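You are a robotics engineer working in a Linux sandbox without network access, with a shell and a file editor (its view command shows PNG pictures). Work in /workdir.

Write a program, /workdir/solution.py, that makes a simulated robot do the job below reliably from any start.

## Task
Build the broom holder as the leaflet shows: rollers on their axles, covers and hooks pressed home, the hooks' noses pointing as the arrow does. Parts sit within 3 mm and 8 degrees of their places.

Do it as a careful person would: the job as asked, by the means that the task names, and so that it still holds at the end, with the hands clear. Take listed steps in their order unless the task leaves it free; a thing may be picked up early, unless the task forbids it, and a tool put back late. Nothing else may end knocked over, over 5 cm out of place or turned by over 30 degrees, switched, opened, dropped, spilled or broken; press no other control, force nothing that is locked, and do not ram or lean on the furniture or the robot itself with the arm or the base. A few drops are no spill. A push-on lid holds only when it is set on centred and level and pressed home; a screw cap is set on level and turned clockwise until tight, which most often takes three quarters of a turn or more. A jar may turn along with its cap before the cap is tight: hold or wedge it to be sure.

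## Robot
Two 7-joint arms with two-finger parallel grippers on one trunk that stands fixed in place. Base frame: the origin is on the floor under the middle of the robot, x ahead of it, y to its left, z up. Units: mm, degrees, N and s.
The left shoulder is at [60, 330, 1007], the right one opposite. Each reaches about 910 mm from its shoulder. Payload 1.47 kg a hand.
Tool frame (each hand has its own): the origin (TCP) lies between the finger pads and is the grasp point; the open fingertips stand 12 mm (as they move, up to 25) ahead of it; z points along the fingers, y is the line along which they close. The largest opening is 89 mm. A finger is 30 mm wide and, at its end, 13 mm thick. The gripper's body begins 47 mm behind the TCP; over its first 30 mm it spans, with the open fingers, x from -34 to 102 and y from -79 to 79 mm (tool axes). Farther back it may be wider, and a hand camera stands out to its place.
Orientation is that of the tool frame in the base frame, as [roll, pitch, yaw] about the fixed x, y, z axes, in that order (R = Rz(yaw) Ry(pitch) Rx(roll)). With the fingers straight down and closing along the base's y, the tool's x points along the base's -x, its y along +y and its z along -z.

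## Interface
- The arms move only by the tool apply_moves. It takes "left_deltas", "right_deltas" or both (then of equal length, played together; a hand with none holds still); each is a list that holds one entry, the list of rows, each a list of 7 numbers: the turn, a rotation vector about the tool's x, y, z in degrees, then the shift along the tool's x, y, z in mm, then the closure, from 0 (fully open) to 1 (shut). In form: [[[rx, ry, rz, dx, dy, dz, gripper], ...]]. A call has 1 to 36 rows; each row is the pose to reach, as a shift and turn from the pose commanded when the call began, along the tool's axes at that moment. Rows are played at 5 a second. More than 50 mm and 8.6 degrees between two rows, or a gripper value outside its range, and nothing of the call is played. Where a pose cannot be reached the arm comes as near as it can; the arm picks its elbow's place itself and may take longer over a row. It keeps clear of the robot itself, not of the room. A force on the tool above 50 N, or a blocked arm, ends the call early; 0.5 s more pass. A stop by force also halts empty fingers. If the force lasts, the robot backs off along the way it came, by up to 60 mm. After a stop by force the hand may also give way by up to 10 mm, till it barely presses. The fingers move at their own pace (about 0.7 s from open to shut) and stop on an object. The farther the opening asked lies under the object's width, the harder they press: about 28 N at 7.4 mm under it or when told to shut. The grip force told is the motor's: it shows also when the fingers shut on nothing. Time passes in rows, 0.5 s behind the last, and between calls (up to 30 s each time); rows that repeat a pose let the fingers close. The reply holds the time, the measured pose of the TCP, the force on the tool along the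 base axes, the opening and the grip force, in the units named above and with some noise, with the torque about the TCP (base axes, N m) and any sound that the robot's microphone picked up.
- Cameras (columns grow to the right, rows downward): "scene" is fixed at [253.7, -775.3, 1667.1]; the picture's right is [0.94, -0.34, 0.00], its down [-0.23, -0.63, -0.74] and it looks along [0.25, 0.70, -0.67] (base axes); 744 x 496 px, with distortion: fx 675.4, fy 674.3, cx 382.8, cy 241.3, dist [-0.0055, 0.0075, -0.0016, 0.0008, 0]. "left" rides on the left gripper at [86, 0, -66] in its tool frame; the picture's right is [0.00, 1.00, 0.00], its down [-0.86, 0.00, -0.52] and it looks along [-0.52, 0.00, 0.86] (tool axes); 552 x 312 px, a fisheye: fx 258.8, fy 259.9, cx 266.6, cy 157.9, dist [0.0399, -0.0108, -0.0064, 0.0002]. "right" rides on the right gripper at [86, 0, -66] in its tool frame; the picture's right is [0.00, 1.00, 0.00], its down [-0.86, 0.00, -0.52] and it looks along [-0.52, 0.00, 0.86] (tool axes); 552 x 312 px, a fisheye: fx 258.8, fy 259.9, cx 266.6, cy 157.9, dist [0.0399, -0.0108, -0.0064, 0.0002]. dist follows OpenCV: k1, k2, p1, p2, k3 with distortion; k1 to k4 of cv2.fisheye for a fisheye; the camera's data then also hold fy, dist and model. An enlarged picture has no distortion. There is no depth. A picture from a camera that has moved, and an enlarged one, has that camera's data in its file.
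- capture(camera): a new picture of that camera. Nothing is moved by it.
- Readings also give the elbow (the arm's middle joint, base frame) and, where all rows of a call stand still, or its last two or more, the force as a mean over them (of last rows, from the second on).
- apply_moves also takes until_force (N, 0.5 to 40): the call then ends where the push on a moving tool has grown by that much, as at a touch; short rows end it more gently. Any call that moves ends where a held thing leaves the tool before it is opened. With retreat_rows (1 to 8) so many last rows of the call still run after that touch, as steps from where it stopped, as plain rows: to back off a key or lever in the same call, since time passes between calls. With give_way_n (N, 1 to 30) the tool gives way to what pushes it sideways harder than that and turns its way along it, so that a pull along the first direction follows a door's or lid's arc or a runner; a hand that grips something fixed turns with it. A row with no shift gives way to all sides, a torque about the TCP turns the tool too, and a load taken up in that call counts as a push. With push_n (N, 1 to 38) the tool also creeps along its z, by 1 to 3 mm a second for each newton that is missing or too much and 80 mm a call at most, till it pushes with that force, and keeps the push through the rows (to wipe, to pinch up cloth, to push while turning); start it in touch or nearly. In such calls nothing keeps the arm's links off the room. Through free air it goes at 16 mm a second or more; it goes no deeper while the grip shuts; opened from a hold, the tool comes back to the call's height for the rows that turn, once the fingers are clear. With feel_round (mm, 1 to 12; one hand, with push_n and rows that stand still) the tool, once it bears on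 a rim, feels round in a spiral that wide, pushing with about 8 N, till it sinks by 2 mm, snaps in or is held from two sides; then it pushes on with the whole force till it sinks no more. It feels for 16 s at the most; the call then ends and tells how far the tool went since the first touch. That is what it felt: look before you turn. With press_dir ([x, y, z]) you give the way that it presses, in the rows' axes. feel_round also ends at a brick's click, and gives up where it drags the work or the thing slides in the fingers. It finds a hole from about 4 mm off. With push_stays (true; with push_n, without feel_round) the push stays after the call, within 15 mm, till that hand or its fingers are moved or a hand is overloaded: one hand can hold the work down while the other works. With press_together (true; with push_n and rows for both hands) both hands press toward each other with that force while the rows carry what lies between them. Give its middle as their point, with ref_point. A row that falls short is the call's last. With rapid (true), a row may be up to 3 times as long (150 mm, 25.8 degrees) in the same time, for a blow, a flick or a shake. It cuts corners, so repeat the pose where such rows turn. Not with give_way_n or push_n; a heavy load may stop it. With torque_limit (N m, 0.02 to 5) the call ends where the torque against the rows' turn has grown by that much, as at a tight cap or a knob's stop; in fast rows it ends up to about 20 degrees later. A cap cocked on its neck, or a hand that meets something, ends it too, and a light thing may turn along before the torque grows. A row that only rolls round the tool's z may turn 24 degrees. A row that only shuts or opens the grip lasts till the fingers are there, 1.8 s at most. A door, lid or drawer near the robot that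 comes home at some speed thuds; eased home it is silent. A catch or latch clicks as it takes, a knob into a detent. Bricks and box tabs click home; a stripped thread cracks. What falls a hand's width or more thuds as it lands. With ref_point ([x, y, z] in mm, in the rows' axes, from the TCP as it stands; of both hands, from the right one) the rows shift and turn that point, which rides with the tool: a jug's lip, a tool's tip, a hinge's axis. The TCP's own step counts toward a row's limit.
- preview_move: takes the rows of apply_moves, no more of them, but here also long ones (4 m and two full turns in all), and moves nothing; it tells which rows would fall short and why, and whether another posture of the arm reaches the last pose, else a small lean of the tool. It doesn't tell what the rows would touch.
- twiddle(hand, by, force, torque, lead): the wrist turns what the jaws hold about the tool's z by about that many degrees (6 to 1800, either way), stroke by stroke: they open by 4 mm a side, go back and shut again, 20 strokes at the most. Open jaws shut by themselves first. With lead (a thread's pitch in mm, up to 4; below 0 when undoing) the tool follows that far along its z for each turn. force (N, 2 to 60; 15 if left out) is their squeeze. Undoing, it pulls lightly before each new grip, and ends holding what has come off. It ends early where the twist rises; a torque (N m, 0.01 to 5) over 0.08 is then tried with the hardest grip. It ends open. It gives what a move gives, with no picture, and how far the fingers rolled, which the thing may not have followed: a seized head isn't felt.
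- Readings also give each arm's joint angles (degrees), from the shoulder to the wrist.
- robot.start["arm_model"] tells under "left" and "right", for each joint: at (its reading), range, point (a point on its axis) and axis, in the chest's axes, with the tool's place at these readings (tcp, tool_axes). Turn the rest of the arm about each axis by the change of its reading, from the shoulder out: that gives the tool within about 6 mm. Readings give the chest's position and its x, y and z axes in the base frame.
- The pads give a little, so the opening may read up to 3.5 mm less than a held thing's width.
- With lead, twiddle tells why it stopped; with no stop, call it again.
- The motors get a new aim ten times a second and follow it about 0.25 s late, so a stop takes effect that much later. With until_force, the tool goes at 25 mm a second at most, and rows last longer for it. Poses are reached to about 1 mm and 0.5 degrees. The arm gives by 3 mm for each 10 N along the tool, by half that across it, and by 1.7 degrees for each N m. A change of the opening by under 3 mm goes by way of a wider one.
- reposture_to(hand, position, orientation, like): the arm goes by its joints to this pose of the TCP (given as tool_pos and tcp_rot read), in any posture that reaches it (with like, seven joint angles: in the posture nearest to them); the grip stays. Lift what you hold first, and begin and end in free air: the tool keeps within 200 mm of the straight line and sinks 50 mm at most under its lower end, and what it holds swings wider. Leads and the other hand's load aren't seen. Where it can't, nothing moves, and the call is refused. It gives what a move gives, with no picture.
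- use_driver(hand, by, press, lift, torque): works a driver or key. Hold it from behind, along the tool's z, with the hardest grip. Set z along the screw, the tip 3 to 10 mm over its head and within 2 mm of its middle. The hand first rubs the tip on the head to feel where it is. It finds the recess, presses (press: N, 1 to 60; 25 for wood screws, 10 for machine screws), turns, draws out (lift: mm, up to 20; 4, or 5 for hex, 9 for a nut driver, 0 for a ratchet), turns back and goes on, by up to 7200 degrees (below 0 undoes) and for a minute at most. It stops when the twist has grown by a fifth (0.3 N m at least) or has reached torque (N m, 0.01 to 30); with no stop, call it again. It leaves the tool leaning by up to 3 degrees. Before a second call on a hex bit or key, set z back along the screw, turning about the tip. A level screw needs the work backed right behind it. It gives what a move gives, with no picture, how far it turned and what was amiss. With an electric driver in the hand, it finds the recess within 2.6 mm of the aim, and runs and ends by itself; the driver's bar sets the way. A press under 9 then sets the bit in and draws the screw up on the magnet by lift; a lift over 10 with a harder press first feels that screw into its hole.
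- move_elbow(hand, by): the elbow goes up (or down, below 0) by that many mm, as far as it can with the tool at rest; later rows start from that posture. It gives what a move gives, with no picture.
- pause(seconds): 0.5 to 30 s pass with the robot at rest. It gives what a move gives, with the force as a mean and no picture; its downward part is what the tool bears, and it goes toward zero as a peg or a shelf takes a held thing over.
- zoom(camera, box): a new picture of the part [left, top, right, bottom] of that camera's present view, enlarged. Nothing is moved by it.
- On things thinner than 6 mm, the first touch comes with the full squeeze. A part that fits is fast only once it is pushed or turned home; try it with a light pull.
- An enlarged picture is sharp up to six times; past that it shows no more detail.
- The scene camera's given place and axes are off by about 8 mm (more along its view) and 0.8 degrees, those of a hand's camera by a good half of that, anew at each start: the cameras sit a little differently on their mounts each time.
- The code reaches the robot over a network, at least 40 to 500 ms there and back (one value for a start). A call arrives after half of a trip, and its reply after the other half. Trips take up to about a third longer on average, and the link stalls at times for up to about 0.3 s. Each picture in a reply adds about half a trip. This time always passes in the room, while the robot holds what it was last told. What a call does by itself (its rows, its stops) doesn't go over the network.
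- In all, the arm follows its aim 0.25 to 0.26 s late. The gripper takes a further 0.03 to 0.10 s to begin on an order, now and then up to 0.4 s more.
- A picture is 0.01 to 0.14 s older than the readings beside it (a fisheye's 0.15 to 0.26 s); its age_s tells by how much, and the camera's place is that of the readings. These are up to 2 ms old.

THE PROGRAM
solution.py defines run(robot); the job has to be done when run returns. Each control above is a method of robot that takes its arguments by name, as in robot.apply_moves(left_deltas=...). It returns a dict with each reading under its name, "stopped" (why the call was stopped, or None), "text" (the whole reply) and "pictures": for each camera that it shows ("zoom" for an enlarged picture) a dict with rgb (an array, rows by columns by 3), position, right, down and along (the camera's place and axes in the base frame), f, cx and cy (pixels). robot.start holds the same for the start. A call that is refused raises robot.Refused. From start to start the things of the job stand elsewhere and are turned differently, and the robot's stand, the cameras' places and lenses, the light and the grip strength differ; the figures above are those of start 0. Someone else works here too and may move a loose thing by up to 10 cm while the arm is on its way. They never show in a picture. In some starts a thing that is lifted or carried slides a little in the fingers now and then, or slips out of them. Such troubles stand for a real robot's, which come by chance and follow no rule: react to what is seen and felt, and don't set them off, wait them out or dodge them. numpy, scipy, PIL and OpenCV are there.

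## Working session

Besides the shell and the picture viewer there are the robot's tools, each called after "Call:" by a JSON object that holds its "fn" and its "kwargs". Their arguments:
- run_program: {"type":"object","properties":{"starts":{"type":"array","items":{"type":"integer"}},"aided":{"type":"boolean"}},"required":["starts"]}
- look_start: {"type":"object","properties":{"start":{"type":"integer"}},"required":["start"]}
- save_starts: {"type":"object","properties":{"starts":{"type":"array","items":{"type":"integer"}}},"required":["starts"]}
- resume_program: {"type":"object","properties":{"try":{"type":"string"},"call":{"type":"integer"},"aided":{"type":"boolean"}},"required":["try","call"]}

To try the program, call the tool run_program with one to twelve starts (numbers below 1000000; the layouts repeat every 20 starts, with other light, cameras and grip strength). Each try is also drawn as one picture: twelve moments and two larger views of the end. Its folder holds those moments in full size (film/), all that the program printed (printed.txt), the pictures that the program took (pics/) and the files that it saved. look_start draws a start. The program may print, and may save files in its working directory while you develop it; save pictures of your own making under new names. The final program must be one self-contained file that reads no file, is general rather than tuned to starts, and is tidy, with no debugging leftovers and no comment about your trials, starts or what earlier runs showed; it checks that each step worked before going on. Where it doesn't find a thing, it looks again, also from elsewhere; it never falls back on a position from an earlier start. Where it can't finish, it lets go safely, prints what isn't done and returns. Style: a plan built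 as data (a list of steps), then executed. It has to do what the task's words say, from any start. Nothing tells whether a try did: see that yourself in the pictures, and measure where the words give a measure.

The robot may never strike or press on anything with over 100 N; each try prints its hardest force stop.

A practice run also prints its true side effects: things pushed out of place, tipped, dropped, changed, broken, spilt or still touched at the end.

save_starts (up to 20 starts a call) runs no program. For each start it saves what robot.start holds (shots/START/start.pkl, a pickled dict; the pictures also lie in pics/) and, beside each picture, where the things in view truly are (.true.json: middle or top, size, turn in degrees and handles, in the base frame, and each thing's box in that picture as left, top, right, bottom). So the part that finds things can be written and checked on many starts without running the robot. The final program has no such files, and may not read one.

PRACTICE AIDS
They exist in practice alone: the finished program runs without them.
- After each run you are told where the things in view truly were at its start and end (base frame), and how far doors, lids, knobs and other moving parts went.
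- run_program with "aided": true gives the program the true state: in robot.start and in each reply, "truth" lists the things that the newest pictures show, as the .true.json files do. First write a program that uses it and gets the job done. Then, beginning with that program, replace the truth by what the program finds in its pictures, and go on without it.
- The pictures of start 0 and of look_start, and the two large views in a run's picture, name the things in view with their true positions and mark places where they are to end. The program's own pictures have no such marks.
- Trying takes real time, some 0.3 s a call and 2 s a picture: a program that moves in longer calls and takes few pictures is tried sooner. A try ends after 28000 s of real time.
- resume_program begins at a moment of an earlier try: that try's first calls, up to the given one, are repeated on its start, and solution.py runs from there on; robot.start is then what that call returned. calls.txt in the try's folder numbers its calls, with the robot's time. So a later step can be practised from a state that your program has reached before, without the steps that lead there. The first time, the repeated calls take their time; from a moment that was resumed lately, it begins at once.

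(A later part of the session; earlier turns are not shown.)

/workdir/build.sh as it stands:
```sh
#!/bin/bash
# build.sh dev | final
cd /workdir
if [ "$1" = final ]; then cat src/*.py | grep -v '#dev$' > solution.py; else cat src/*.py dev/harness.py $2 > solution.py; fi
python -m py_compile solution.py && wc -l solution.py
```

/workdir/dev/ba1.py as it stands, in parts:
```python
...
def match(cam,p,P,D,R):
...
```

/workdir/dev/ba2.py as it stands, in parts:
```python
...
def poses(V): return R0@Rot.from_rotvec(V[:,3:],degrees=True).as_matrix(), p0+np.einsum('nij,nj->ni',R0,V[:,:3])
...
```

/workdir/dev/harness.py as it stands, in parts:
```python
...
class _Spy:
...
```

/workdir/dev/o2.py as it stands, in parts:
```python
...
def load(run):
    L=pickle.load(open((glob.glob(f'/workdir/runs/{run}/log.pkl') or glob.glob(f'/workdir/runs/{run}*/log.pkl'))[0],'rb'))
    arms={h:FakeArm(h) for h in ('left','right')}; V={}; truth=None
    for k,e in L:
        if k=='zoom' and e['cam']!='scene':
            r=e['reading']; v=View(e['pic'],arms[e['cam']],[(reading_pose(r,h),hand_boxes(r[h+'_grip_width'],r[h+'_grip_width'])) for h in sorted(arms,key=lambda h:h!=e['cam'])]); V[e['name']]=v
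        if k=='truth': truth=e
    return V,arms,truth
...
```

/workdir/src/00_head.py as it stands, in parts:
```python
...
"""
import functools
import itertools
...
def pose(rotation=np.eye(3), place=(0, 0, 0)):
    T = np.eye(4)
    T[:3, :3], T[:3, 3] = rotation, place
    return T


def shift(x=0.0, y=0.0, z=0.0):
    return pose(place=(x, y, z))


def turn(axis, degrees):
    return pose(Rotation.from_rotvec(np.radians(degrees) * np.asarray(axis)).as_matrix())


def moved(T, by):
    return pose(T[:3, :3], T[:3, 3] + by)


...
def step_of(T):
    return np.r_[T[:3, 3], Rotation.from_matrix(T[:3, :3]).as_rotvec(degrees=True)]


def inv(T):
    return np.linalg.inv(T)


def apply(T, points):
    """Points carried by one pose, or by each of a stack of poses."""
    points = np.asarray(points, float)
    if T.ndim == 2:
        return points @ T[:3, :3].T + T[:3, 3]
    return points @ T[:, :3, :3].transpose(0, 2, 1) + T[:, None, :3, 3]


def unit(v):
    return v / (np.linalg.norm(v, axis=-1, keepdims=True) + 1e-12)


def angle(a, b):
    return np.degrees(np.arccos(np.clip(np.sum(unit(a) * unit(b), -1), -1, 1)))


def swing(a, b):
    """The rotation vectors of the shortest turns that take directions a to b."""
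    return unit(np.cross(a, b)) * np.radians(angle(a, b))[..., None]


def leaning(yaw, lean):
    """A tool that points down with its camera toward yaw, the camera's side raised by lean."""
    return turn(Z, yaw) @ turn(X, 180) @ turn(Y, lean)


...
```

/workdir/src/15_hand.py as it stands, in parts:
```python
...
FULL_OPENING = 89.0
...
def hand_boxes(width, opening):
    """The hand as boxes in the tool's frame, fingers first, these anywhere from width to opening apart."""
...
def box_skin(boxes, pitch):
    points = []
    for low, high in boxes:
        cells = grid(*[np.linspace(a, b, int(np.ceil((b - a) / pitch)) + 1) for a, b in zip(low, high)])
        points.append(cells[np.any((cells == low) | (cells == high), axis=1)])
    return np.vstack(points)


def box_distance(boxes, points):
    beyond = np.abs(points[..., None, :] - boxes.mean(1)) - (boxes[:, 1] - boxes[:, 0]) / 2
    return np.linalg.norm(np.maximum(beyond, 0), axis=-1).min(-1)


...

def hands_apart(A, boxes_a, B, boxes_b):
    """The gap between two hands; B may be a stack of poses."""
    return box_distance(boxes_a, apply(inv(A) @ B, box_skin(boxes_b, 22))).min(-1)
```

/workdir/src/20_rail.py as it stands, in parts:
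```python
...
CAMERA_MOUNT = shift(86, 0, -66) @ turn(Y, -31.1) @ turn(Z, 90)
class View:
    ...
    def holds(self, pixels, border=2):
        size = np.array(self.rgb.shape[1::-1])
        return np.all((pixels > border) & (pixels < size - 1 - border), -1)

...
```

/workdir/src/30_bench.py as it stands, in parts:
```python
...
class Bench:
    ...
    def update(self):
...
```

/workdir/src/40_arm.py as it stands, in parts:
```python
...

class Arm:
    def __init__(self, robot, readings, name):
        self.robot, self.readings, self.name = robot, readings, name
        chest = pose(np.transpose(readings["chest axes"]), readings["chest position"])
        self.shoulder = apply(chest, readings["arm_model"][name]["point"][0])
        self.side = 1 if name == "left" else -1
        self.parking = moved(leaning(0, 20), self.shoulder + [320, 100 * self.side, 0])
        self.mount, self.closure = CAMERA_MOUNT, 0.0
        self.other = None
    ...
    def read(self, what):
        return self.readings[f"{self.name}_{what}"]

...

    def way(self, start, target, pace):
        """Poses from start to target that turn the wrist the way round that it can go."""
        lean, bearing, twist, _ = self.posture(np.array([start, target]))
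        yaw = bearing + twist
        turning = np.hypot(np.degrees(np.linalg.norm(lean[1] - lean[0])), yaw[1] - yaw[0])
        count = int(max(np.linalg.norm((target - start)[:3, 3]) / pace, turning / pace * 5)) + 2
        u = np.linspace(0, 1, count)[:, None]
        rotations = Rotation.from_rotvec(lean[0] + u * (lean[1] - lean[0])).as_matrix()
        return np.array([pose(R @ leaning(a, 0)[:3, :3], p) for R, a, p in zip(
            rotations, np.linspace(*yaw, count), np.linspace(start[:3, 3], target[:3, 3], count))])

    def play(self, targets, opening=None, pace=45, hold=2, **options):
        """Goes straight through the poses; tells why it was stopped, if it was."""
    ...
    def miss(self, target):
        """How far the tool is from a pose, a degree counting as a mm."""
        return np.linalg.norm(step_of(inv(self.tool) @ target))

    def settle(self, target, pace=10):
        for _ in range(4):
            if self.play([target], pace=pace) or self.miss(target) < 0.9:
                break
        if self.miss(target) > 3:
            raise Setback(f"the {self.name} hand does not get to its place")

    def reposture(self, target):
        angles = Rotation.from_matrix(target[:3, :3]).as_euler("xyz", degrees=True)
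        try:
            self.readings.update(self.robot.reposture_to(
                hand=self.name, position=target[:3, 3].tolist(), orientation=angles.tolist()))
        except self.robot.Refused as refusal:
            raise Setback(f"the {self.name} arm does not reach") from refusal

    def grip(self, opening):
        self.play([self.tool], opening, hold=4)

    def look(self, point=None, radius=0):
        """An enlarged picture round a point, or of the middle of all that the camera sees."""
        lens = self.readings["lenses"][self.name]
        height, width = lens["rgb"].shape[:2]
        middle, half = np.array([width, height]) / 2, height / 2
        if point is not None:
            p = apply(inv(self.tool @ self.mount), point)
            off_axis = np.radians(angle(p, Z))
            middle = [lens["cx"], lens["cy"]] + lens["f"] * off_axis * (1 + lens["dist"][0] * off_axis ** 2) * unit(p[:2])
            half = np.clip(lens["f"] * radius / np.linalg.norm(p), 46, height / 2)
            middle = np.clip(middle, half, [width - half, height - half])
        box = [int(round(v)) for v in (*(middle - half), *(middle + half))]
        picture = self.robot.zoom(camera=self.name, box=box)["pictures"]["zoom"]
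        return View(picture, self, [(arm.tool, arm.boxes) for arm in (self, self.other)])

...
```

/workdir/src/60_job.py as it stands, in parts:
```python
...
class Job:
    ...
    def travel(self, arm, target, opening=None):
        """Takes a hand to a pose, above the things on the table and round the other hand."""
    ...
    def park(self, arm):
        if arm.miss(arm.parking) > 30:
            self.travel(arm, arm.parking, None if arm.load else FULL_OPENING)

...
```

```bash
cd /workdir && grep -v "^# kept\|^# register" runs/008_start13/log.txt | cut -c1-250 | sed -n '22,125p' | sed 's/F \[[^]]*\] //'
```

```text
# mount right [-2.2  0.4  1.1  0.2  0.2  0.1] 46 [0.2 0.4]
# mount left [-1.  -0.4 -3.5  0.2  0.2  0.2] 45 [0.2 0.3]
# rail [639.6 -80.5 762.4   0.1  -0.   -0.2] [('green', [(array([ -89., -123.,   15.]), 307), (array([ 48., 173.,  16.]), 2635), (array([  64., -162.,   10.]), 1459)]), ('orange', [(array([-144.,  225.,   14.]), 925), (array([-29., 387.,   9.]), 988)
# ===== the left roller on its axle
40 124s apply l 10  p [596.1, 185.5, 856.3] w 88.7 q [88, 53, -77, 117, 55, 44, 12]
42 129s apply l 8  p [534.1, 377.9, 872.2] w 88.7 q [68, 39, -82, 121, 44, 62, -10]
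44 133s apply l 9  p [480.6, 282.4, 828.6] w 88.7 q [111, 73, -82, 143, 57, 39, 45]
# examine roller [613.2 306.9 765.3] sup 0.87 miss 0.24 at [613.1 307.  761.3] tilt 2 | err [ 0.1 -1.   0.3] true tilt 0
# route (3.4, 'left', 10, False, 'left', 10, True, array([ 8. , 53.5, 17. , -0. , -0. , 90. ]))
46 143s apply l 25  p [615.2, 309.9, 827.3] w 36.7 q [26, 36, -41, 101, 56, 69, -128]
# take sup 0.97 miss 0.11 at [613.3 308.2 761.6] tilt 2 moved 1.25
48 146s apply l 4  p [612.7, 308.5, 813.3] w 36.7 q [25, 37, -40, 102, 57, 68, -130]
49 148s apply l 3  p [614.6, 310.3, 813.3] w 36.7 q [24, 38, -40, 101, 57, 69, -130]
50 150s apply l 8 {'until_force': 6} p [613.4, 310.3, 787.1] w 36.7 q [24, 40, -38, 102, 59, 66, -132]
51 153s apply l 5  p [613.4, 310.3, 787.1] w 27.1 q [24, 40, -38, 102, 59, 66, -132]
# gripped 27.1 25
52 155s apply l 5  p [614.7, 309.7, 817.5] w 27.1 q [26, 37, -40, 102, 57, 69, -129]
53 158s apply l 13  p [647.3, -25.3, 842.5] w 27.1 q [45, 47, -30, 80, 60, 60, -98]
55 166s apply r 14  p [621.2, -212.3, 862.4] w 88.6 q [-54, 102, 108, 108, 85, -59, -176] right hand out of reach, approached as far as the arm can: row 11 (row 11: joint 7 at its end (1 is at the shoulder); short by 38.0 mm and 7
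# travel fell short right 74.89 None
56 167s apply r 4  p [619.5, -210.6, 933.1] w 88.6 q [-52, 93, 112, 105, 93, -61, -174]
57 169s repos r 0 {'hand': 'right', 'position': [672.6900459753153, -168.77065615402927, 902.3986803597594], 'orientation': [180.0, -59.99999999999999, 57.221899557847784]} p [672.6, -169.1, 901.9] w 88.6 q [-55, 52, 72, 118, 34, 7
58 172s apply r 5  p [673.4, -167.5, 831.6] w 88.6 q [-51, 62, 68, 117, 31, 2, -104]
59 173s apply r 3  p [672.1, -169.0, 833.2] w 88.6 q [-52, 62, 68, 118, 31, 1, -104]
60 175s apply r 3  p [672.2, -169.2, 833.1] w 88.6 q [-52, 63, 68, 118, 31, 2, -105]
61 177s apply r 3  p [673.0, -169.1, 832.2] w 88.6 q [-52, 62, 68, 117, 31, 2, -104]
63 181s apply r 8  p [643.4, -125.5, 870.3] w 88.6 q [-45, 56, 62, 103, 20, 40, -103]
# load 3 sup 0.87 miss 0.24 at [647.1 -28.9 816.7] tilt 2 change [0.8 0.2 0.8 1.6 1.4 1.8] | err [ 0.1 -0.9  0.7] true tilt 1
65 188s apply l 3  p [648.6, -23.0, 831.1] w 27.1 q [44, 49, -30, 78, 59, 61, -96]
66 189s apply l 3  p [648.2, -23.8, 833.1] w 27.1 q [44, 49, -30, 78, 59, 61, -96]
67 191s apply l 3  p [649.5, -24.9, 833.3] w 25.5 q [44, 49, -30, 77, 58, 62, -95]
68 193s apply l 3  p [649.1, -23.6, 833.3] w 25.5 q [44, 49, -30, 78, 59, 61, -96]
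69 196s apply l 10 {'until_force': 8} p [648.6, -22.8, 813.3] w 25.5 q [45, 51, -31, 78, 61, 60, -98]
# put_in [-0.4  1.1  6.2]
70 199s apply l 5  p [648.6, -22.8, 813.3] w 37.6 q [45, 51, -31, 78, 61, 60, -98]
71 200s apply l 5  p [651.0, -24.1, 853.4] w 37.6 q [44, 48, -32, 76, 58, 63, -94]
72 203s apply l 18  p [379.0, 429.6, 1008.4] w 89.1 q [20, -54, -34, 152, -29, 59, 6]
73 206s apply r 8  p [642.0, -116.6, 883.3] w 88.6 q [-17, 36, 40, 94, -3, 50, -70]
75 209s apply r 7  p [547.3, -3.4, 878.6] w 88.6 q [11, 30, 27, 96, -15, 58, -14]
77 212s apply r 5  p [650.2, -24.2, 887.3] w 88.6 q [13, 46, 23, 66, -18, 71, -21]
# seat sup 0.98 miss 0.09 at [647.4 -25.9 781.4] tilt 0 [-0.3  1.1  0.  -0.1 -0.1  2.4] | err [ 0.4 -0.9  0.4] true tilt 0
# ===== the right roller on its axle
79 219s apply r 16  p [377.8, -429.9, 1006.9] w 88.6 q [-18, -44, -3, 153, 7, 52, -24]
80 223s apply l 14  p [443.1, 40.4, 860.3] w 89.1 q [36, 4, 5, 136, -30, 30, 73]
82 226s apply l 8  p [448.0, 236.4, 877.8] w 89.1 q [23, -6, -9, 140, -2, 46, 22]
84 231s apply l 12  p [354.5, 161.2, 798.5] w 89.1 q [34, 13, 27, 150, -74, 69, 161]
# examine roller [495.9 141.6 776.3] sup 0.86 miss 0.25 at [495.8 141.3 772.8] tilt 0 | err [-0.2 -0.7 -0.2] true tilt 0
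# route (2.1, 'right', 2, False, 'right', 2, True, array([  8. , -78.5,  17. ,   0. ,  -0. , -90. ]))
86 240s apply l 12  p [378.1, 429.3, 1005.0] w 89.1 q [32, -61, -41, 151, -40, 65, 15]
87 244s apply r 19  p [496.5, 136.2, 834.4] w 36.5 q [25, 30, 22, 113, 14, 12, -41]
# take sup 1.00 miss 0.03 at [495.9 141.2 772.9] tilt 0 moved 0.17
89 248s apply r 4  p [494.6, 139.2, 820.4] w 36.5 q [26, 32, 21, 113, 14, 10, -41]
90 250s apply r 8 {'until_force': 6} p [493.9, 139.4, 794.1] w 36.5 q [26, 36, 22, 112, 13, 7, -42]
91 252s apply r 3 {'until_force': 6} p [494.6, 138.8, 794.3] w 36.5 q [26, 36, 22, 113, 14, 6, -42]
92 254s apply r 5  p [494.6, 138.9, 794.3] w 26.9 q [26, 36, 22, 113, 14, 6, -42]
# gripped 26.9 25
93 257s apply r 5  p [494.9, 139.0, 825.0] w 26.9 q [26, 32, 22, 113, 14, 10, -41]
94 263s apply r 13  p [648.0, -161.1, 839.4] w 25.8 q [-22, 39, 36, 98, 12, 46, -91]
96 273s apply l 17  p [630.9, -17.0, 834.8] w 89.1 q [172, -52, -134, 120, 9, -39, -44]
98 280s apply l 5  p [640.2, -24.8, 869.0] w 89.1 q [172, -73, -95, 81, 82, -55, -139]
# load 3 sup 0.65 miss 0.47 at [ 647.2 -159.4  817.2] tilt 2 change [-1.1 -0.8  0.3 -0.4  2.   1.1] | err [-0.8 -1.4 -0.8] true tilt 0
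100 285s apply r 4  p [648.7, -160.7, 828.4] w 25.8 q [-20, 40, 34, 97, 10, 46, -91]
101 286s apply r 3  p [648.1, -159.3, 829.5] w 25.8 q [-20, 40, 34, 97, 10, 45, -91]
102 288s apply r 3  p [647.7, -160.6, 829.4] w 25.8 q [-20, 40, 34, 98, 10, 45, -91]
103 291s apply r 10 {'until_force': 8} p [648.2, -159.7, 809.6] w 25.8 q [-20, 41, 34, 98, 9, 43, -92]
# put_in [0.4 0.4 6.2]
104 292s apply r 5  p [648.2, -159.7, 809.7] w 37.8 q [-20, 41, 34, 98, 9, 43, -92]
105 293s apply r 5  p [648.1, -160.3, 850.3] w 37.8 q [-21, 37, 35, 97, 10, 47, -90]
106 297s apply l 18  p [380.5, 430.5, 1007.7] w 89.1 q [81, -60, -53, 131, 122, -79, -136]
107 300s apply r 5  p [638.2, -194.9, 882.8] w 88.7 q [-18, 26, 30, 104, 8, 46, -73]
109 303s apply r 7  p [692.9, -252.0, 876.1] w 88.7 q [-2, 38, 13, 78, -9, 64, -34]
111 307s apply r 8  p [551.4, -116.0, 877.0] w 88.7 q [7, 19, 18, 109, -7, 53, -18]
# seat sup 0.95 miss 0.14 at [ 647.5 -158.3  781.1] tilt 1 [ 0.3  0.7 -0.1 -0.1 -0.8  2.4] | err [-0.5 -0.3  0.1] true tilt 0
# ===== the left cover pressed home
113 312s apply r 13  p [380.7, -429.7, 1008.3] w 88.7 q [-13, -44, -7, 153, 2, 52, -20]
114 315s apply l 13  p [606.7, 178.9, 859.9] w 89.1 q [164, -59, -110, 86, 104, -69, -106]
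116 318s apply l 8  p [619.0, 109.7, 860.9] w 89.1 q [175, -76, -94, 68, 85, -85, -107] left hand out of reach, approached as far as the arm can: row 3 (row 3: joint 1 at its end (1 is at the shoulder); short by 31.0 mm and 0.0 deg
# travel fell short left 125.7 None
117 319s apply l 4  p [619.3, 110.7, 868.5] w 89.1 q [176, -76, -94, 68, 86, -86, -107] left hand out of reach, approached as far as the arm can: row 1 (row 1: joint 1 at its end (1 is at the shoulder); short by 29.0 mm and 0.0 deg
118 323s repos l 0 {'hand': 'left', 'position': [638.2257022821572, -14.521474997622562, 931.3774240407525], 'orientation': [180.0, -20.000000000000004, 9.327371892480098]} p [638.4, -15.2, 931.0] w 89.1 q [70, 41, -49, 85, 21, 51
119 325s apply l 5  p [638.3, -14.1, 860.7] w 89.1 q [68, 46, -45, 89, 24, 42, 31]
121 329s apply l 8  p [554.1, 70.0, 802.9] w 89.1 q [104, 66, -58, 135, 32, -16, 52]
# examine cover [689.9  93.  775.4] sup 0.91 miss 0.19 at [689.   93.4 768.7] tilt 17 | err [-1.  -0.6  0.7] true tilt 17
# route (2.1, 'left', 43, False, 'left', 43, True, array([ 8., 33., 32., -0.,  0., -0.]))
123 338s apply l 20  p [689.3, 99.1, 835.9] w 58.2 q [-17, 52, 43, 82, -5, 49, -75]
# take sup 0.98 miss 0.09 at [689.5  94.1 768.7] tilt 17 moved 1.03
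125 342s apply l 4  p [690.3, 97.3, 819.9] w 58.2 q [-17, 53, 42, 83, -6, 47, -75]
126 344s apply l 3  p [689.3, 98.0, 820.0] w 58.2 q [-17, 53, 42, 82, -6, 47, -76]
127 345s apply l 8 {'until_force': 6} p [688.8, 97.6, 793.2] w 58.2 q [-16, 56, 41, 82, -6, 45, -76]
128 348s apply l 5  p [688.8, 97.6, 793.3] w 46.7 q [-16, 56, 41, 83, -6, 45, -76]
# gripped 46.7 46
129 350s apply l 5  p [689.1, 97.9, 823.0] w 46.7 q [-17, 53, 42, 83, -6, 47, -76]
130 353s apply l 9  p [646.8, -40.4, 843.1] w 46.7 q [10, 52, 32, 69, -16, 58, -53]
132 363s apply r 24  p [523.1, -10.4, 916.0] w 88.7 q [-65, -52, 102, 118, 4, 36, 72] right hand out of reach, approached as far as the arm can: row 16 (row 16: the arm would meet the other arm; short by 35.0 mm and 3.0 degrees)
# travel fell short right 161.14 None
133 365s apply r 4  p [523.0, -10.3, 919.3] w 88.7 q [-64, -52, 102, 118, 4, 36, 72] right hand out of reach, approached as far as the arm can: row 1 (row 1: the arm would meet the other arm; short by 33.0 mm and 0.0 degrees)
# Traceback (most recent call last):
  File "solution.py", line 777, in reposture
    self.readings.update(self.robot.reposture_to(
                         ~~~~~~~~~~~~~~~~~~~~~~~^
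        hand=self.name, position=target[:3, 3].tolist(), orientation=angles.tolist()))
        ^^^^^^^^^^^^^^^^^^^^^^^^^^^^^^^^^^^^^^^^^^^^^^^^^^^^^^^^^^^^^^^^^^^^^^^^^^^^^
  File "solution.py", line 1401, in call
    r = getattr(s._r, name)(**kw); _state['n'] += 1
```

```bash
cd /workdir && ls runs/008_start17/pics | head -30; cat mont.py; python - <<'E'
import glob,cv2,numpy as np
fs=sorted(glob.glob('runs/008_start17/pics/*zoom*.png'))[:6]
ims=[cv2.resize(cv2.imread(f),(420,420),interpolation=cv2.INTER_AREA) for f in fs]
print(cv2.imread(fs[0]).shape)
cv2.imwrite('/tmp/m.jpg',np.vstack([np.hstack(ims[:3]),np.hstack(ims[3:][::-1])]))
E
```

```text
000_left.json
000_left.png
000_right.json
000_right.png
000_scene.json
000_scene.png
005_zoom.json
005_zoom.png
007_zoom.json
007_zoom.png
009_zoom.json
009_zoom.png
013_zoom.json
013_zoom.png
015_zoom.json
015_zoom.png
018_zoom.json
018_zoom.png
021_zoom.json
021_zoom.png
023_zoom.json
023_zoom.png
026_zoom.json
026_zoom.png
028_zoom.json
028_zoom.png
031_zoom.json
031_zoom.png
039_zoom.json
039_zoom.png
import sys,cv2,numpy as np
def mont(files,out,cols=2,scale=1.0):
    ims=[cv2.imread(f) if isinstance(f,str) else f for f in files]
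    ims=[cv2.resize(i,None,fx=scale,fy=scale,interpolation=cv2.INTER_AREA if scale<1 else cv2.INTER_CUBIC) if scale!=1 else i for i in ims]
    h=max(i.shape[0] for i in ims); w=max(i.shape[1] for i in ims)
    rows=(len(ims)+cols-1)//cols
    M=np.zeros((rows*h,cols*w,3),np.uint8)
    for k,i in enumerate(ims):
        r,c=divmod(k,cols); M[r*h:r*h+i.shape[0],c*w:c*w+i.shape[1]]=i
    cv2.imwrite(out,M)
if __name__=='__main__':
    mont(sys.argv[4:],sys.argv[1],int(sys.argv[2]),float(sys.argv[3]))
(552, 552, 3)
```

View /tmp/m.jpg

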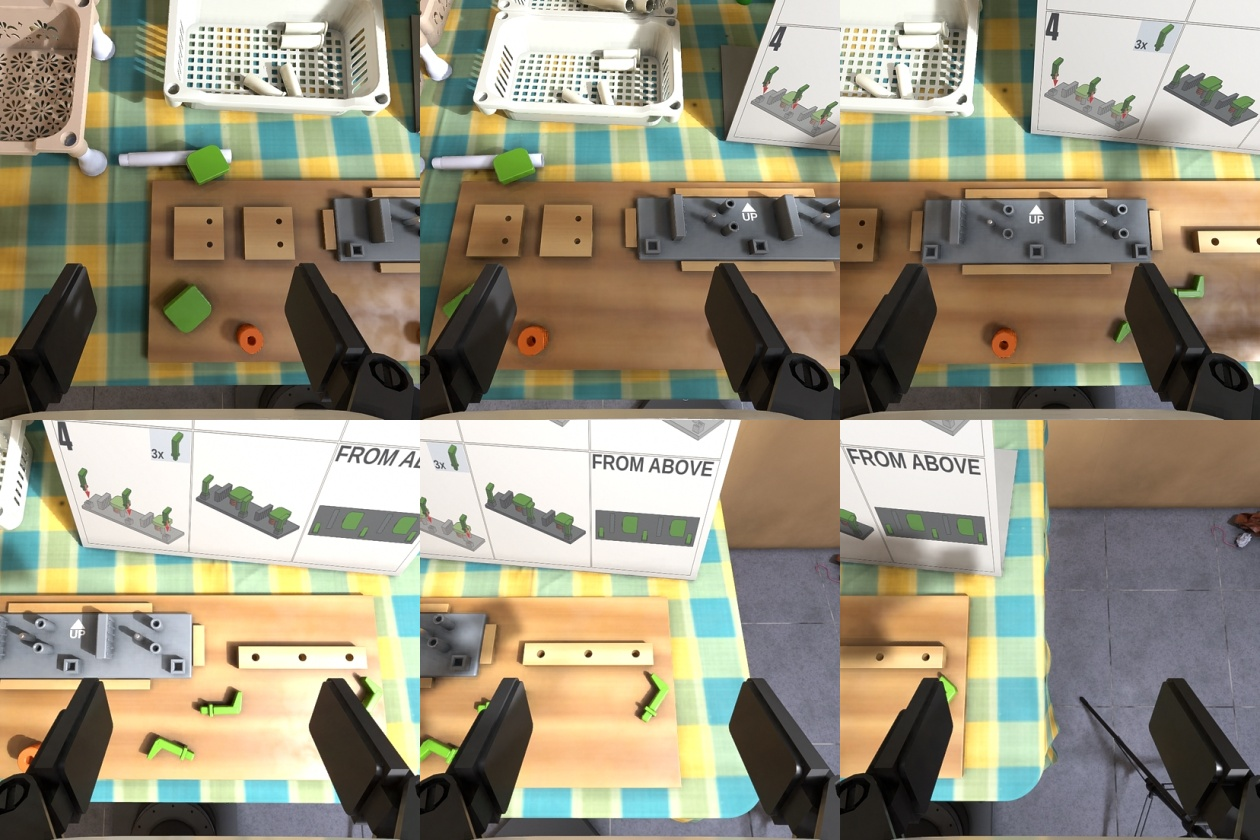

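```bash
cd /workdir && cat > dev/t_arm.py <<'E'
exec(open('/workdir/dev/o2.py').read())
import re
S=pickle.load(open('shots/0/start.pkl','rb'))
def fk(h,q):
    m=S['arm_model'][h]; T=np.eye(4); P=[]
    for j in range(7):
        p=np.array(m['point'][j])+[0,0,1007]; P.append(apply(T,p))
        T=T@shift(*p)@turn(unit(np.array(m['axis'][j])),q[j]-m['at'][j])@shift(*-p)
    tool=T@pose(np.transpose(m['tool_axes']),np.array(m['tcp'])+[0,0,1007])
    return np.array(P),tool
def line(h,q):
    P,T=fk(h,q); F=T[:3,3]-247*T[:3,2]
    K=[P[0],P[3],P[5],F,T[:3,3]-90*T[:3,2]]
    return np.vstack([np.linspace(a,b,20) for a,b in zip(K,K[1:])]),T
if __name__=='__main__':
  for r,l in (([6,32,30,127,13,-36,-23],[51,74,-70,54,40,85,94]),([-65,-52,102,118,4,36,72],[10,52,32,69,-16,58,-53])):
    (A,TA),(B,TB)=line('right',r),line('left',l); D=np.linalg.norm(A[:,None]-B,axis=2); i,j=np.unravel_index(D.argmin(),D.shape)
    print(D.min(),i/20,j/20,TA[:3,3],TB[:3,3], 'hands',hands_apart(TA,hand_boxes(89,89),TB[None],hand_boxes(46,46)))
  # closest approaches that were allowed
  for run in ('008_start13','008_start17','008_start18'):
    q={}
    for L in open(f'runs/{run}/log.txt'):
        m=re.match(r'(\d+) \d+s \w+ (\w) .* q (\[[^]]*\])',L)
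        if m:
            q[m[2]]=eval(m[3])
            if len(q)==2:
                (A,TA),(B,TB)=line('right',q['r']),line('left',q['l']); D=np.linalg.norm(A[:,None]-B,axis=2); i,j=np.unravel_index(D.argmin(),D.shape)
                if D.min()<190 and 'until' not in L: print(run,m[1],round(D.min()),i/20,j/20,hands_apart(TA,hand_boxes(89,89),TB[None],hand_boxes(46,46)).round(),end=' | ')
E
python dev/t_arm.py
```

```text
172.4083863868763 3.95 1.85 [616.34  -1.4  894.59] [697.46 161.6  841.82] hands [42.61]
116.27647252930925 2.95 1.45 [525.94 -17.72 916.99] [644.13 -47.63 846.75] hands [29.31]
008_start13 132 116 2.95 1.45 [29.] | 008_start13 133 117 2.95 1.4 [38.] | 008_start18 128 172 3.95 1.85 [43.] | 008_start18 129 163 3.95 1.8 [40.] | 
```

```bash
cd /workdir && cat > dev/e5.py <<'E'
def run(robot):
    robot = _Spy(robot); job = Job(robot); L, R = job.arms; out = []
    rng = np.random.default_rng(1)
    for a in job.arms: job.park(a)
    P = np.array([540., 0, 900])
    for name, TL in (('cam-under', moved(leaning(90, -45), P)), ('cam-front', moved(turn(X, -45) @ leaning(0, 0), P)), ('cam-over', moved(leaning(-90, 45), P))):
        job.park(R); job.travel(L, TL, 12); L.settle(TL)
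        print(name, L.read('joint angles'))
        for yaw, side, fw in ((0, 45, 0), (0, 25, 0), (0, 65, 0), (0, 10, 0), (-90, 45, 0), (-90, 20, 0), (90, 45, 0), (90, 65, 0), (0, 45, 25), (0, 45, -30)):
            TR = moved(turn(X, side) @ turn(Y, -fw) @ leaning(yaw, 0), P + [0, 0, 0])
            far = moved(TR, [0, -200, 0])
            job.travel(R, far, 24)
            rows = [[*np.roll(step_of(inv(R.tool) @ moved(TR, [0, -d, 0])), 3).tolist(), R.closure] for d in range(175, -1, -5)]
            t = robot._r.preview_move(right_deltas=[rows])['text']
            out.append((name, L.tool, L.read('joint angles'), TR, R.read('joint angles'), t))
            print(yaw, side, fw, [l[:200] for l in t.split('\n') if 'row' in l][:1])
    pickle.dump(out, open('probe.pkl', 'wb'))
E
./build.sh dev dev/e5.py
```

```text
1431 solution.py
```

Call:
{"fn": "run_program", "kwargs": {"starts": [17], "aided": true}}

```text
start 17: the program ran to its end; ended at 132 s after 72 calls; force stops 0; side effects: none; picture: runs/009_start17/film.png
truly, at the start (base frame, mm): orange roller middle [462.0, 107.0, 773.0], turned 39.0 degrees; orange roller middle [465.0, 323.0, 773.0], turned -95.0 degrees; green roller cover middle [498.0, 393.0, 768.0], turned 40.0 degrees; green roller cover middle [672.0, 369.0, 770.0], turned -154.0 degrees; green hook middle [465.0, -47.0, 769.0], turned -112.0 degrees; green hook middle [525.0, -271.0, 769.0], turned 144.0 degrees; green hook middle [521.0, -104.0, 769.0], turned 91.0 degrees; holder kit board middle [545.0, 70.0, 763.0], turned -90.0 degrees; holder rail middle [590.0, 70.0, 778.0], turned -90.0 degrees; white post middle [685.0, 410.0, 759.0], turned -178.0 degrees
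truly, at the end (base frame, mm): orange roller middle [462.0, 107.0, 773.0], turned 39.0 degrees; orange roller middle [465.0, 323.0, 773.0], turned -95.0 degrees; green roller cover middle [498.0, 393.0, 768.0], turned 40.0 degrees; green roller cover middle [672.0, 369.0, 770.0], turned -154.0 degrees; green hook middle [465.0, -47.0, 769.0], turned -112.0 degrees; green hook middle [525.0, -271.0, 769.0], turned 144.0 degrees; green hook middle [521.0, -104.0, 769.0], turned 91.0 degrees; holder rail middle [590.0, 70.0, 778.0], turned -90.0 degrees; holder kit board middle [545.0, 70.0, 763.0], turned -90.0 degrees; holder leaflet middle [799.0, -142.0, 883.0], turned -96.0 degrees; cream foot middle [791.0, 249.0, 762.0], turned -69.0 degrees; cream foot middle [785.0, 288.0, 762.0], turned -28.0 degrees; cream foot middle [859.0, 233.0, 762.0], turned 6.0 degrees; front white basket middle [826.0, 282.0, 777.0], turned -93.0 degrees; cream foot middle [880.0, 226.0, 762.0], turned 5.0 degrees
cam-under [40.2, 19.2, -19.0, 113.8, 68.1, 51.5, 66.6]
0 45 0 ['every row is in reach']
0 25 0 ['every row is in reach']
0 65 0 ['every row is in reach']
0 10 0 ['every row is in reach']
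-90 45 0 ['every row is in reach']
-90 20 0 ['every row is in reach']
90 45 0 ['every row is in reach']
90 65 0 ['every row is in reach']
0 45 25 ['every row is in reach']
0 45 -30 ['every row is in reach']
cam-front [36.7, 18.5, -15.1, 114.3, 67.4, 50.4, -24.2]
0 45 0 ['every row is in reach']
0 25 0 ['every row is in reach']
0 65 0 ['every row is in reach']
0 10 0 ['every row is in reach']
-90 45 0 ['every row is in reach']
-90 20 0 ['every row is in reach']
90 45 0 ['every row is in reach']
90 65 0 ['every row is in reach']
0 45 25 ['every row is in reach']
0 45 -30 ['every row is in reach']
cam-over [33.3, 18.5, -11.2, 114.2, 66.2, 49.4, -113.6]
0 45 0 ['every row is in reach']
0 25 0 ['every row is in reach']
0 65 0 ['every row is in reach']
0 10 0 ['every row is in reach']
-90 45 0 ['every row is in reach']
-90 20 0 ['every row is in reach']
90 45 0 ['every row is in reach']
90 65 0 ['every row is in reach']
0 45 25 ['every row is in reach']
0 45 -30 ['every row is in reach']
```

```bash
cd /workdir && cp -r src /tmp/src_008 && python - <<'E'
import re
p='src/40_arm.py'; s=open(p).read()
a=s.index('class Arm:'); b=s.index('    def way(self')
s=s[:a]+'''Posture = namedtuple("Posture", "lean bearing twist stretch bend last_joint elbow links")
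UPPER_ARM, FOREARM, WRIST_OFFSET, WRIST_TO_TCP, LINK_RADIUS = 297.7, 351.2, 76.0, 247.0, 52.0


class Arm:
    def __init__(self, robot, readings, name):
        self.robot, self.readings, self.name = robot, readings, name
        chest = pose(np.transpose(readings["chest axes"]), readings["chest position"])
        self.shoulder = apply(chest, readings["arm_model"][name]["point"][0])
        self.side = 1 if name == "left" else -1
        self.parking = moved(leaning(0, 15), self.shoulder + [330, 120 * self.side, -20])
        self.mount, self.closure = CAMERA_MOUNT, 0.0
        self.other = None
        self.load = None    # the Fit of the held part, in the tool's frame

    def read(self, what):
        return self.readings[f"{self.name}_{what}"]

    @property
    def tool(self):
        return pose(Rotation.from_euler("xyz", self.read("tcp_rot"), degrees=True).as_matrix(), self.read("tool_pos"))

    @property
    def opening(self):
        return float(np.clip(self.read("grip_width"), 0, FULL_OPENING))

    @property
    def boxes(self):
        """The hand and what it holds."""
        boxes = hand_boxes(self.opening, self.opening)
        if self.load:
            held = apply(self.load.pose, self.load.shape.vertices)
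            boxes = np.concatenate([boxes, [(held.min(0), held.max(0))]])
        return boxes

    @property
    def parked(self):
        return self.miss(self.parking) < 30

    def posture(self, tools):
        """How the arm stands, with its elbow up, at each of a stack of tool poses."""
        z = tools[:, :3, 2]
        flange = tools[:, :3, 3] - WRIST_TO_TCP * z - self.shoulder
        outward = offset = unit(flange * [1, 1, 0])
        for _ in range(4):
            wrist = flange - WRIST_OFFSET * offset
            stretch, outward = np.linalg.norm(wrist, axis=1), unit(wrist * [1, 1, 0])
            rise = np.arcsin(wrist[:, 2] / stretch) + np.arccos(np.clip(
                (UPPER_ARM ** 2 + stretch ** 2 - FOREARM ** 2) / (2 * UPPER_ARM * stretch), -1, 1))
            elbow = UPPER_ARM * (np.cos(rise)[:, None] * outward + np.sin(rise)[:, None] * Z)
            slope = np.arctan2(dot(wrist - elbow, outward), (elbow - wrist)[:, 2]) - np.radians(12.8)
            forearm = np.sin(slope)[:, None] * outward - np.cos(slope)[:, None] * Z
            offset = unit(forearm - dot(forearm, z)[:, None] * z)
        lean, bearing = swing(-Z, z), np.arctan2(flange[:, 1], flange[:, 0])
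        x = Rotation.from_rotvec(lean).apply(tools[:, :3, 0], inverse=True)
        twist = (np.arctan2(x[:, 1], x[:, 0]) - bearing + np.pi) % (2 * np.pi) - np.pi
        links = np.concatenate([np.linspace(elbow, wrist, 9, axis=1), flange[:, None]], axis=1)
        return Posture(lean, np.degrees(bearing), np.degrees(twist), stretch,
                       np.degrees(slope - np.arctan2(dot(z, outward), -z[:, 2])), angle(offset, tools[:, :3, 0]),
                       elbow + self.shoulder, links + self.shoulder)

    def effort(self, tools, steepest=62):
        """How awkward the poses are for this arm; infinite out of reach and where the wrist would flip."""
        p = self.posture(tools)
        lean, twist = np.degrees(np.linalg.norm(p.lean, axis=1)), np.maximum(np.abs(p.twist), p.last_joint)
        cost = ((np.maximum(p.stretch - 560, 0) / 50) ** 2 + (np.maximum(330 - p.stretch, 0) / 70) ** 2
                + (twist / 125) ** 4 + (lean / 55) ** 2 + (np.maximum(32 - p.bend, 0) / 18) ** 2)
        return np.where((p.stretch < 622) & (p.stretch > 240) & (twist < 150) & (lean < steepest) & (p.bend > 10),
                        cost, np.inf)

    def gap(self, tools, boxes):
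        """How far the arm, with its hand at each of these poses, stays from the other arm."""
        other = self.other
        mine, theirs = self.posture(tools).links, other.posture(other.tool[None]).links[0]
        return np.min([box_distance(other.boxes, apply(inv(other.tool) @ tools, box_skin(boxes, 25))).min(1),
                       box_distance(other.boxes, apply(inv(other.tool), mine)).min(1) - LINK_RADIUS - 20,
                       box_distance(boxes, apply(inv(tools), theirs)).min(1) - LINK_RADIUS - 20,
                       np.linalg.norm(mine[:, :, None] - theirs, axis=3).min((1, 2)) - 2 * LINK_RADIUS - 20], axis=0)

'''+s[b:]
s=s.replace('lean, bearing, twist, _ = self.posture(np.array([start, target]))','lean, bearing, twist = self.posture(np.array([start, target]))[:3]')
s=s.replace('''    def settle(self, target, pace=10):
        for _ in range(4):
            if self.play([target], pace=pace) or self.miss(target) < 0.9:
                break
''','''    def settle(self, target, within=1.3):
        for _ in range(4):
            if self.play([target], pace=10) or self.miss(target) < within:
                break
''')
a=s.index('    def reposture(self'); b=s.index('    def grip(self')
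s=s[:a]+'''    def raise_elbow(self):
        if np.linalg.norm(self.posture(self.tool[None]).elbow - self.read("elbow")) > 100:
            self.readings.update(self.robot.move_elbow(hand=self.name, by=200))

    def unwind(self):
        """Brings joints that have wandered back to a plain posture; only for use in free air."""
        if np.abs(self.read("joint angles"))[[0, 2, 4]].max() > 75:
            with contextlib.suppress(self.robot.Refused):
                self.readings.update(self.robot.reposture_to(
                    hand=self.name, position=self.read("tool_pos"), orientation=self.read("tcp_rot"),
                    like=[0, -30, 0, 140, 0, 55, 0]))

'''+s[b:]
s=s.replace("[(arm.tool, arm.boxes) for arm in (self, self.other)]","[(arm.tool, hand_boxes(arm.opening, arm.opening)) for arm in (self, self.other)]")
open(p,'w').write(s)

p='src/00_head.py'; s=open(p).read()
s=s.replace('import functools','import contextlib\nimport functools')
s=s.replace('''def angle(a, b):
    return np.degrees(np.arccos(np.clip(np.sum(unit(a) * unit(b), -1), -1, 1)))''','''def dot(a, b):
    return np.sum(a * b, -1)


def angle(a, b):
    return np.degrees(np.arccos(np.clip(dot(unit(a), unit(b)), -1, 1)))''')
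open(p,'w').write(s)
p='src/15_hand.py'; s=open(p).read()
s=s[:s.index('\n\ndef hands_apart')]
open(p,'w').write(s)
E
cat > dev/t_post.py <<'E'
__name__='x'
exec(open('/workdir/dev/t_arm.py').read())
rd=dict(S); A={h:Arm(None,rd,h) for h in ('left','right')}
rng=np.random.default_rng(0)
for h in A:
  for k in range(6):
    q=[rng.uniform(-40,40),rng.uniform(-20,60),0,rng.uniform(50,130),rng.uniform(-75,75),rng.uniform(15,90),rng.uniform(-140,140)]
    P,T=fk(h,q); p=A[h].posture(T[None])
    print(h,np.round(q),'bend',p.bend,'j7',p.last_joint,'tw',p.twist,'elbow err',np.linalg.norm(p.elbow-P[3]).round(),'wrist err',np.linalg.norm(p.links[0,8]-P[5]).round())
E
python dev/t_post.py
```

```text
left [ 11.   2.   0.  53. -73.  76. 116.] bend [50.01] j7 [115.96] tw [135.25] elbow err 1.0 wrist err 2.0
left [   9.   38.    0.   93.   65.   76. -139.] bend [59.61] j7 [139.21] tw [-106.61] elbow err 0.0 wrist err 1.0
left [ 29. -17.   0. 108. -49.  80.  12.] bend [74.69] j7 [11.63] tw [8.03] elbow err 0.0 wrist err 0.0
left [-16.  14.   0.  52. -56.  65.  41.] bend [50.07] j7 [41.53] tw [44.05] elbow err 1.0 wrist err 1.0
left [  9.  11.   0. 130.  72.  66.  42.] bend [35.2] j7 [42.19] tw [86.83] elbow err 0.0 wrist err 1.0
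left [ 15.  11.   0.  61.  33.  54. -53.] bend [49.37] j7 [53.26] tw [-50.36] elbow err 0.0 wrist err 0.0
right [ -1.  51.   0. 125. -21.  58. -50.] bend [55.99] j7 [49.86] tw [68.29] elbow err 0.0 wrist err 0.0
right [ 8.  7.  0. 81. 59. 32. 34.] bend [18.01] j7 [34.39] tw [-61.71] elbow err 0.0 wrist err 0.0
right [ -33.   47.    0.  113.  -39.   81. -124.] bend [78.13] j7 [123.59] tw [151.88] elbow err 0.0 wrist err 0.0
right [ -13.   -8.    0.   86.   44.   32. -125.] bend [24.14] j7 [125.76] tw [110.65] elbow err 0.0 wrist err 1.0
right [-8. -4.  0. 57. 12. 37. 48.] bend [36.68] j7 [47.95] tw [-47.77] elbow err 0.0 wrist err 1.0
right [-24.  55.   0.  79. -59.  62. 120.] bend [44.19] j7 [119.59] tw [-84.96] elbow err 0.0 wrist err 1.0
```

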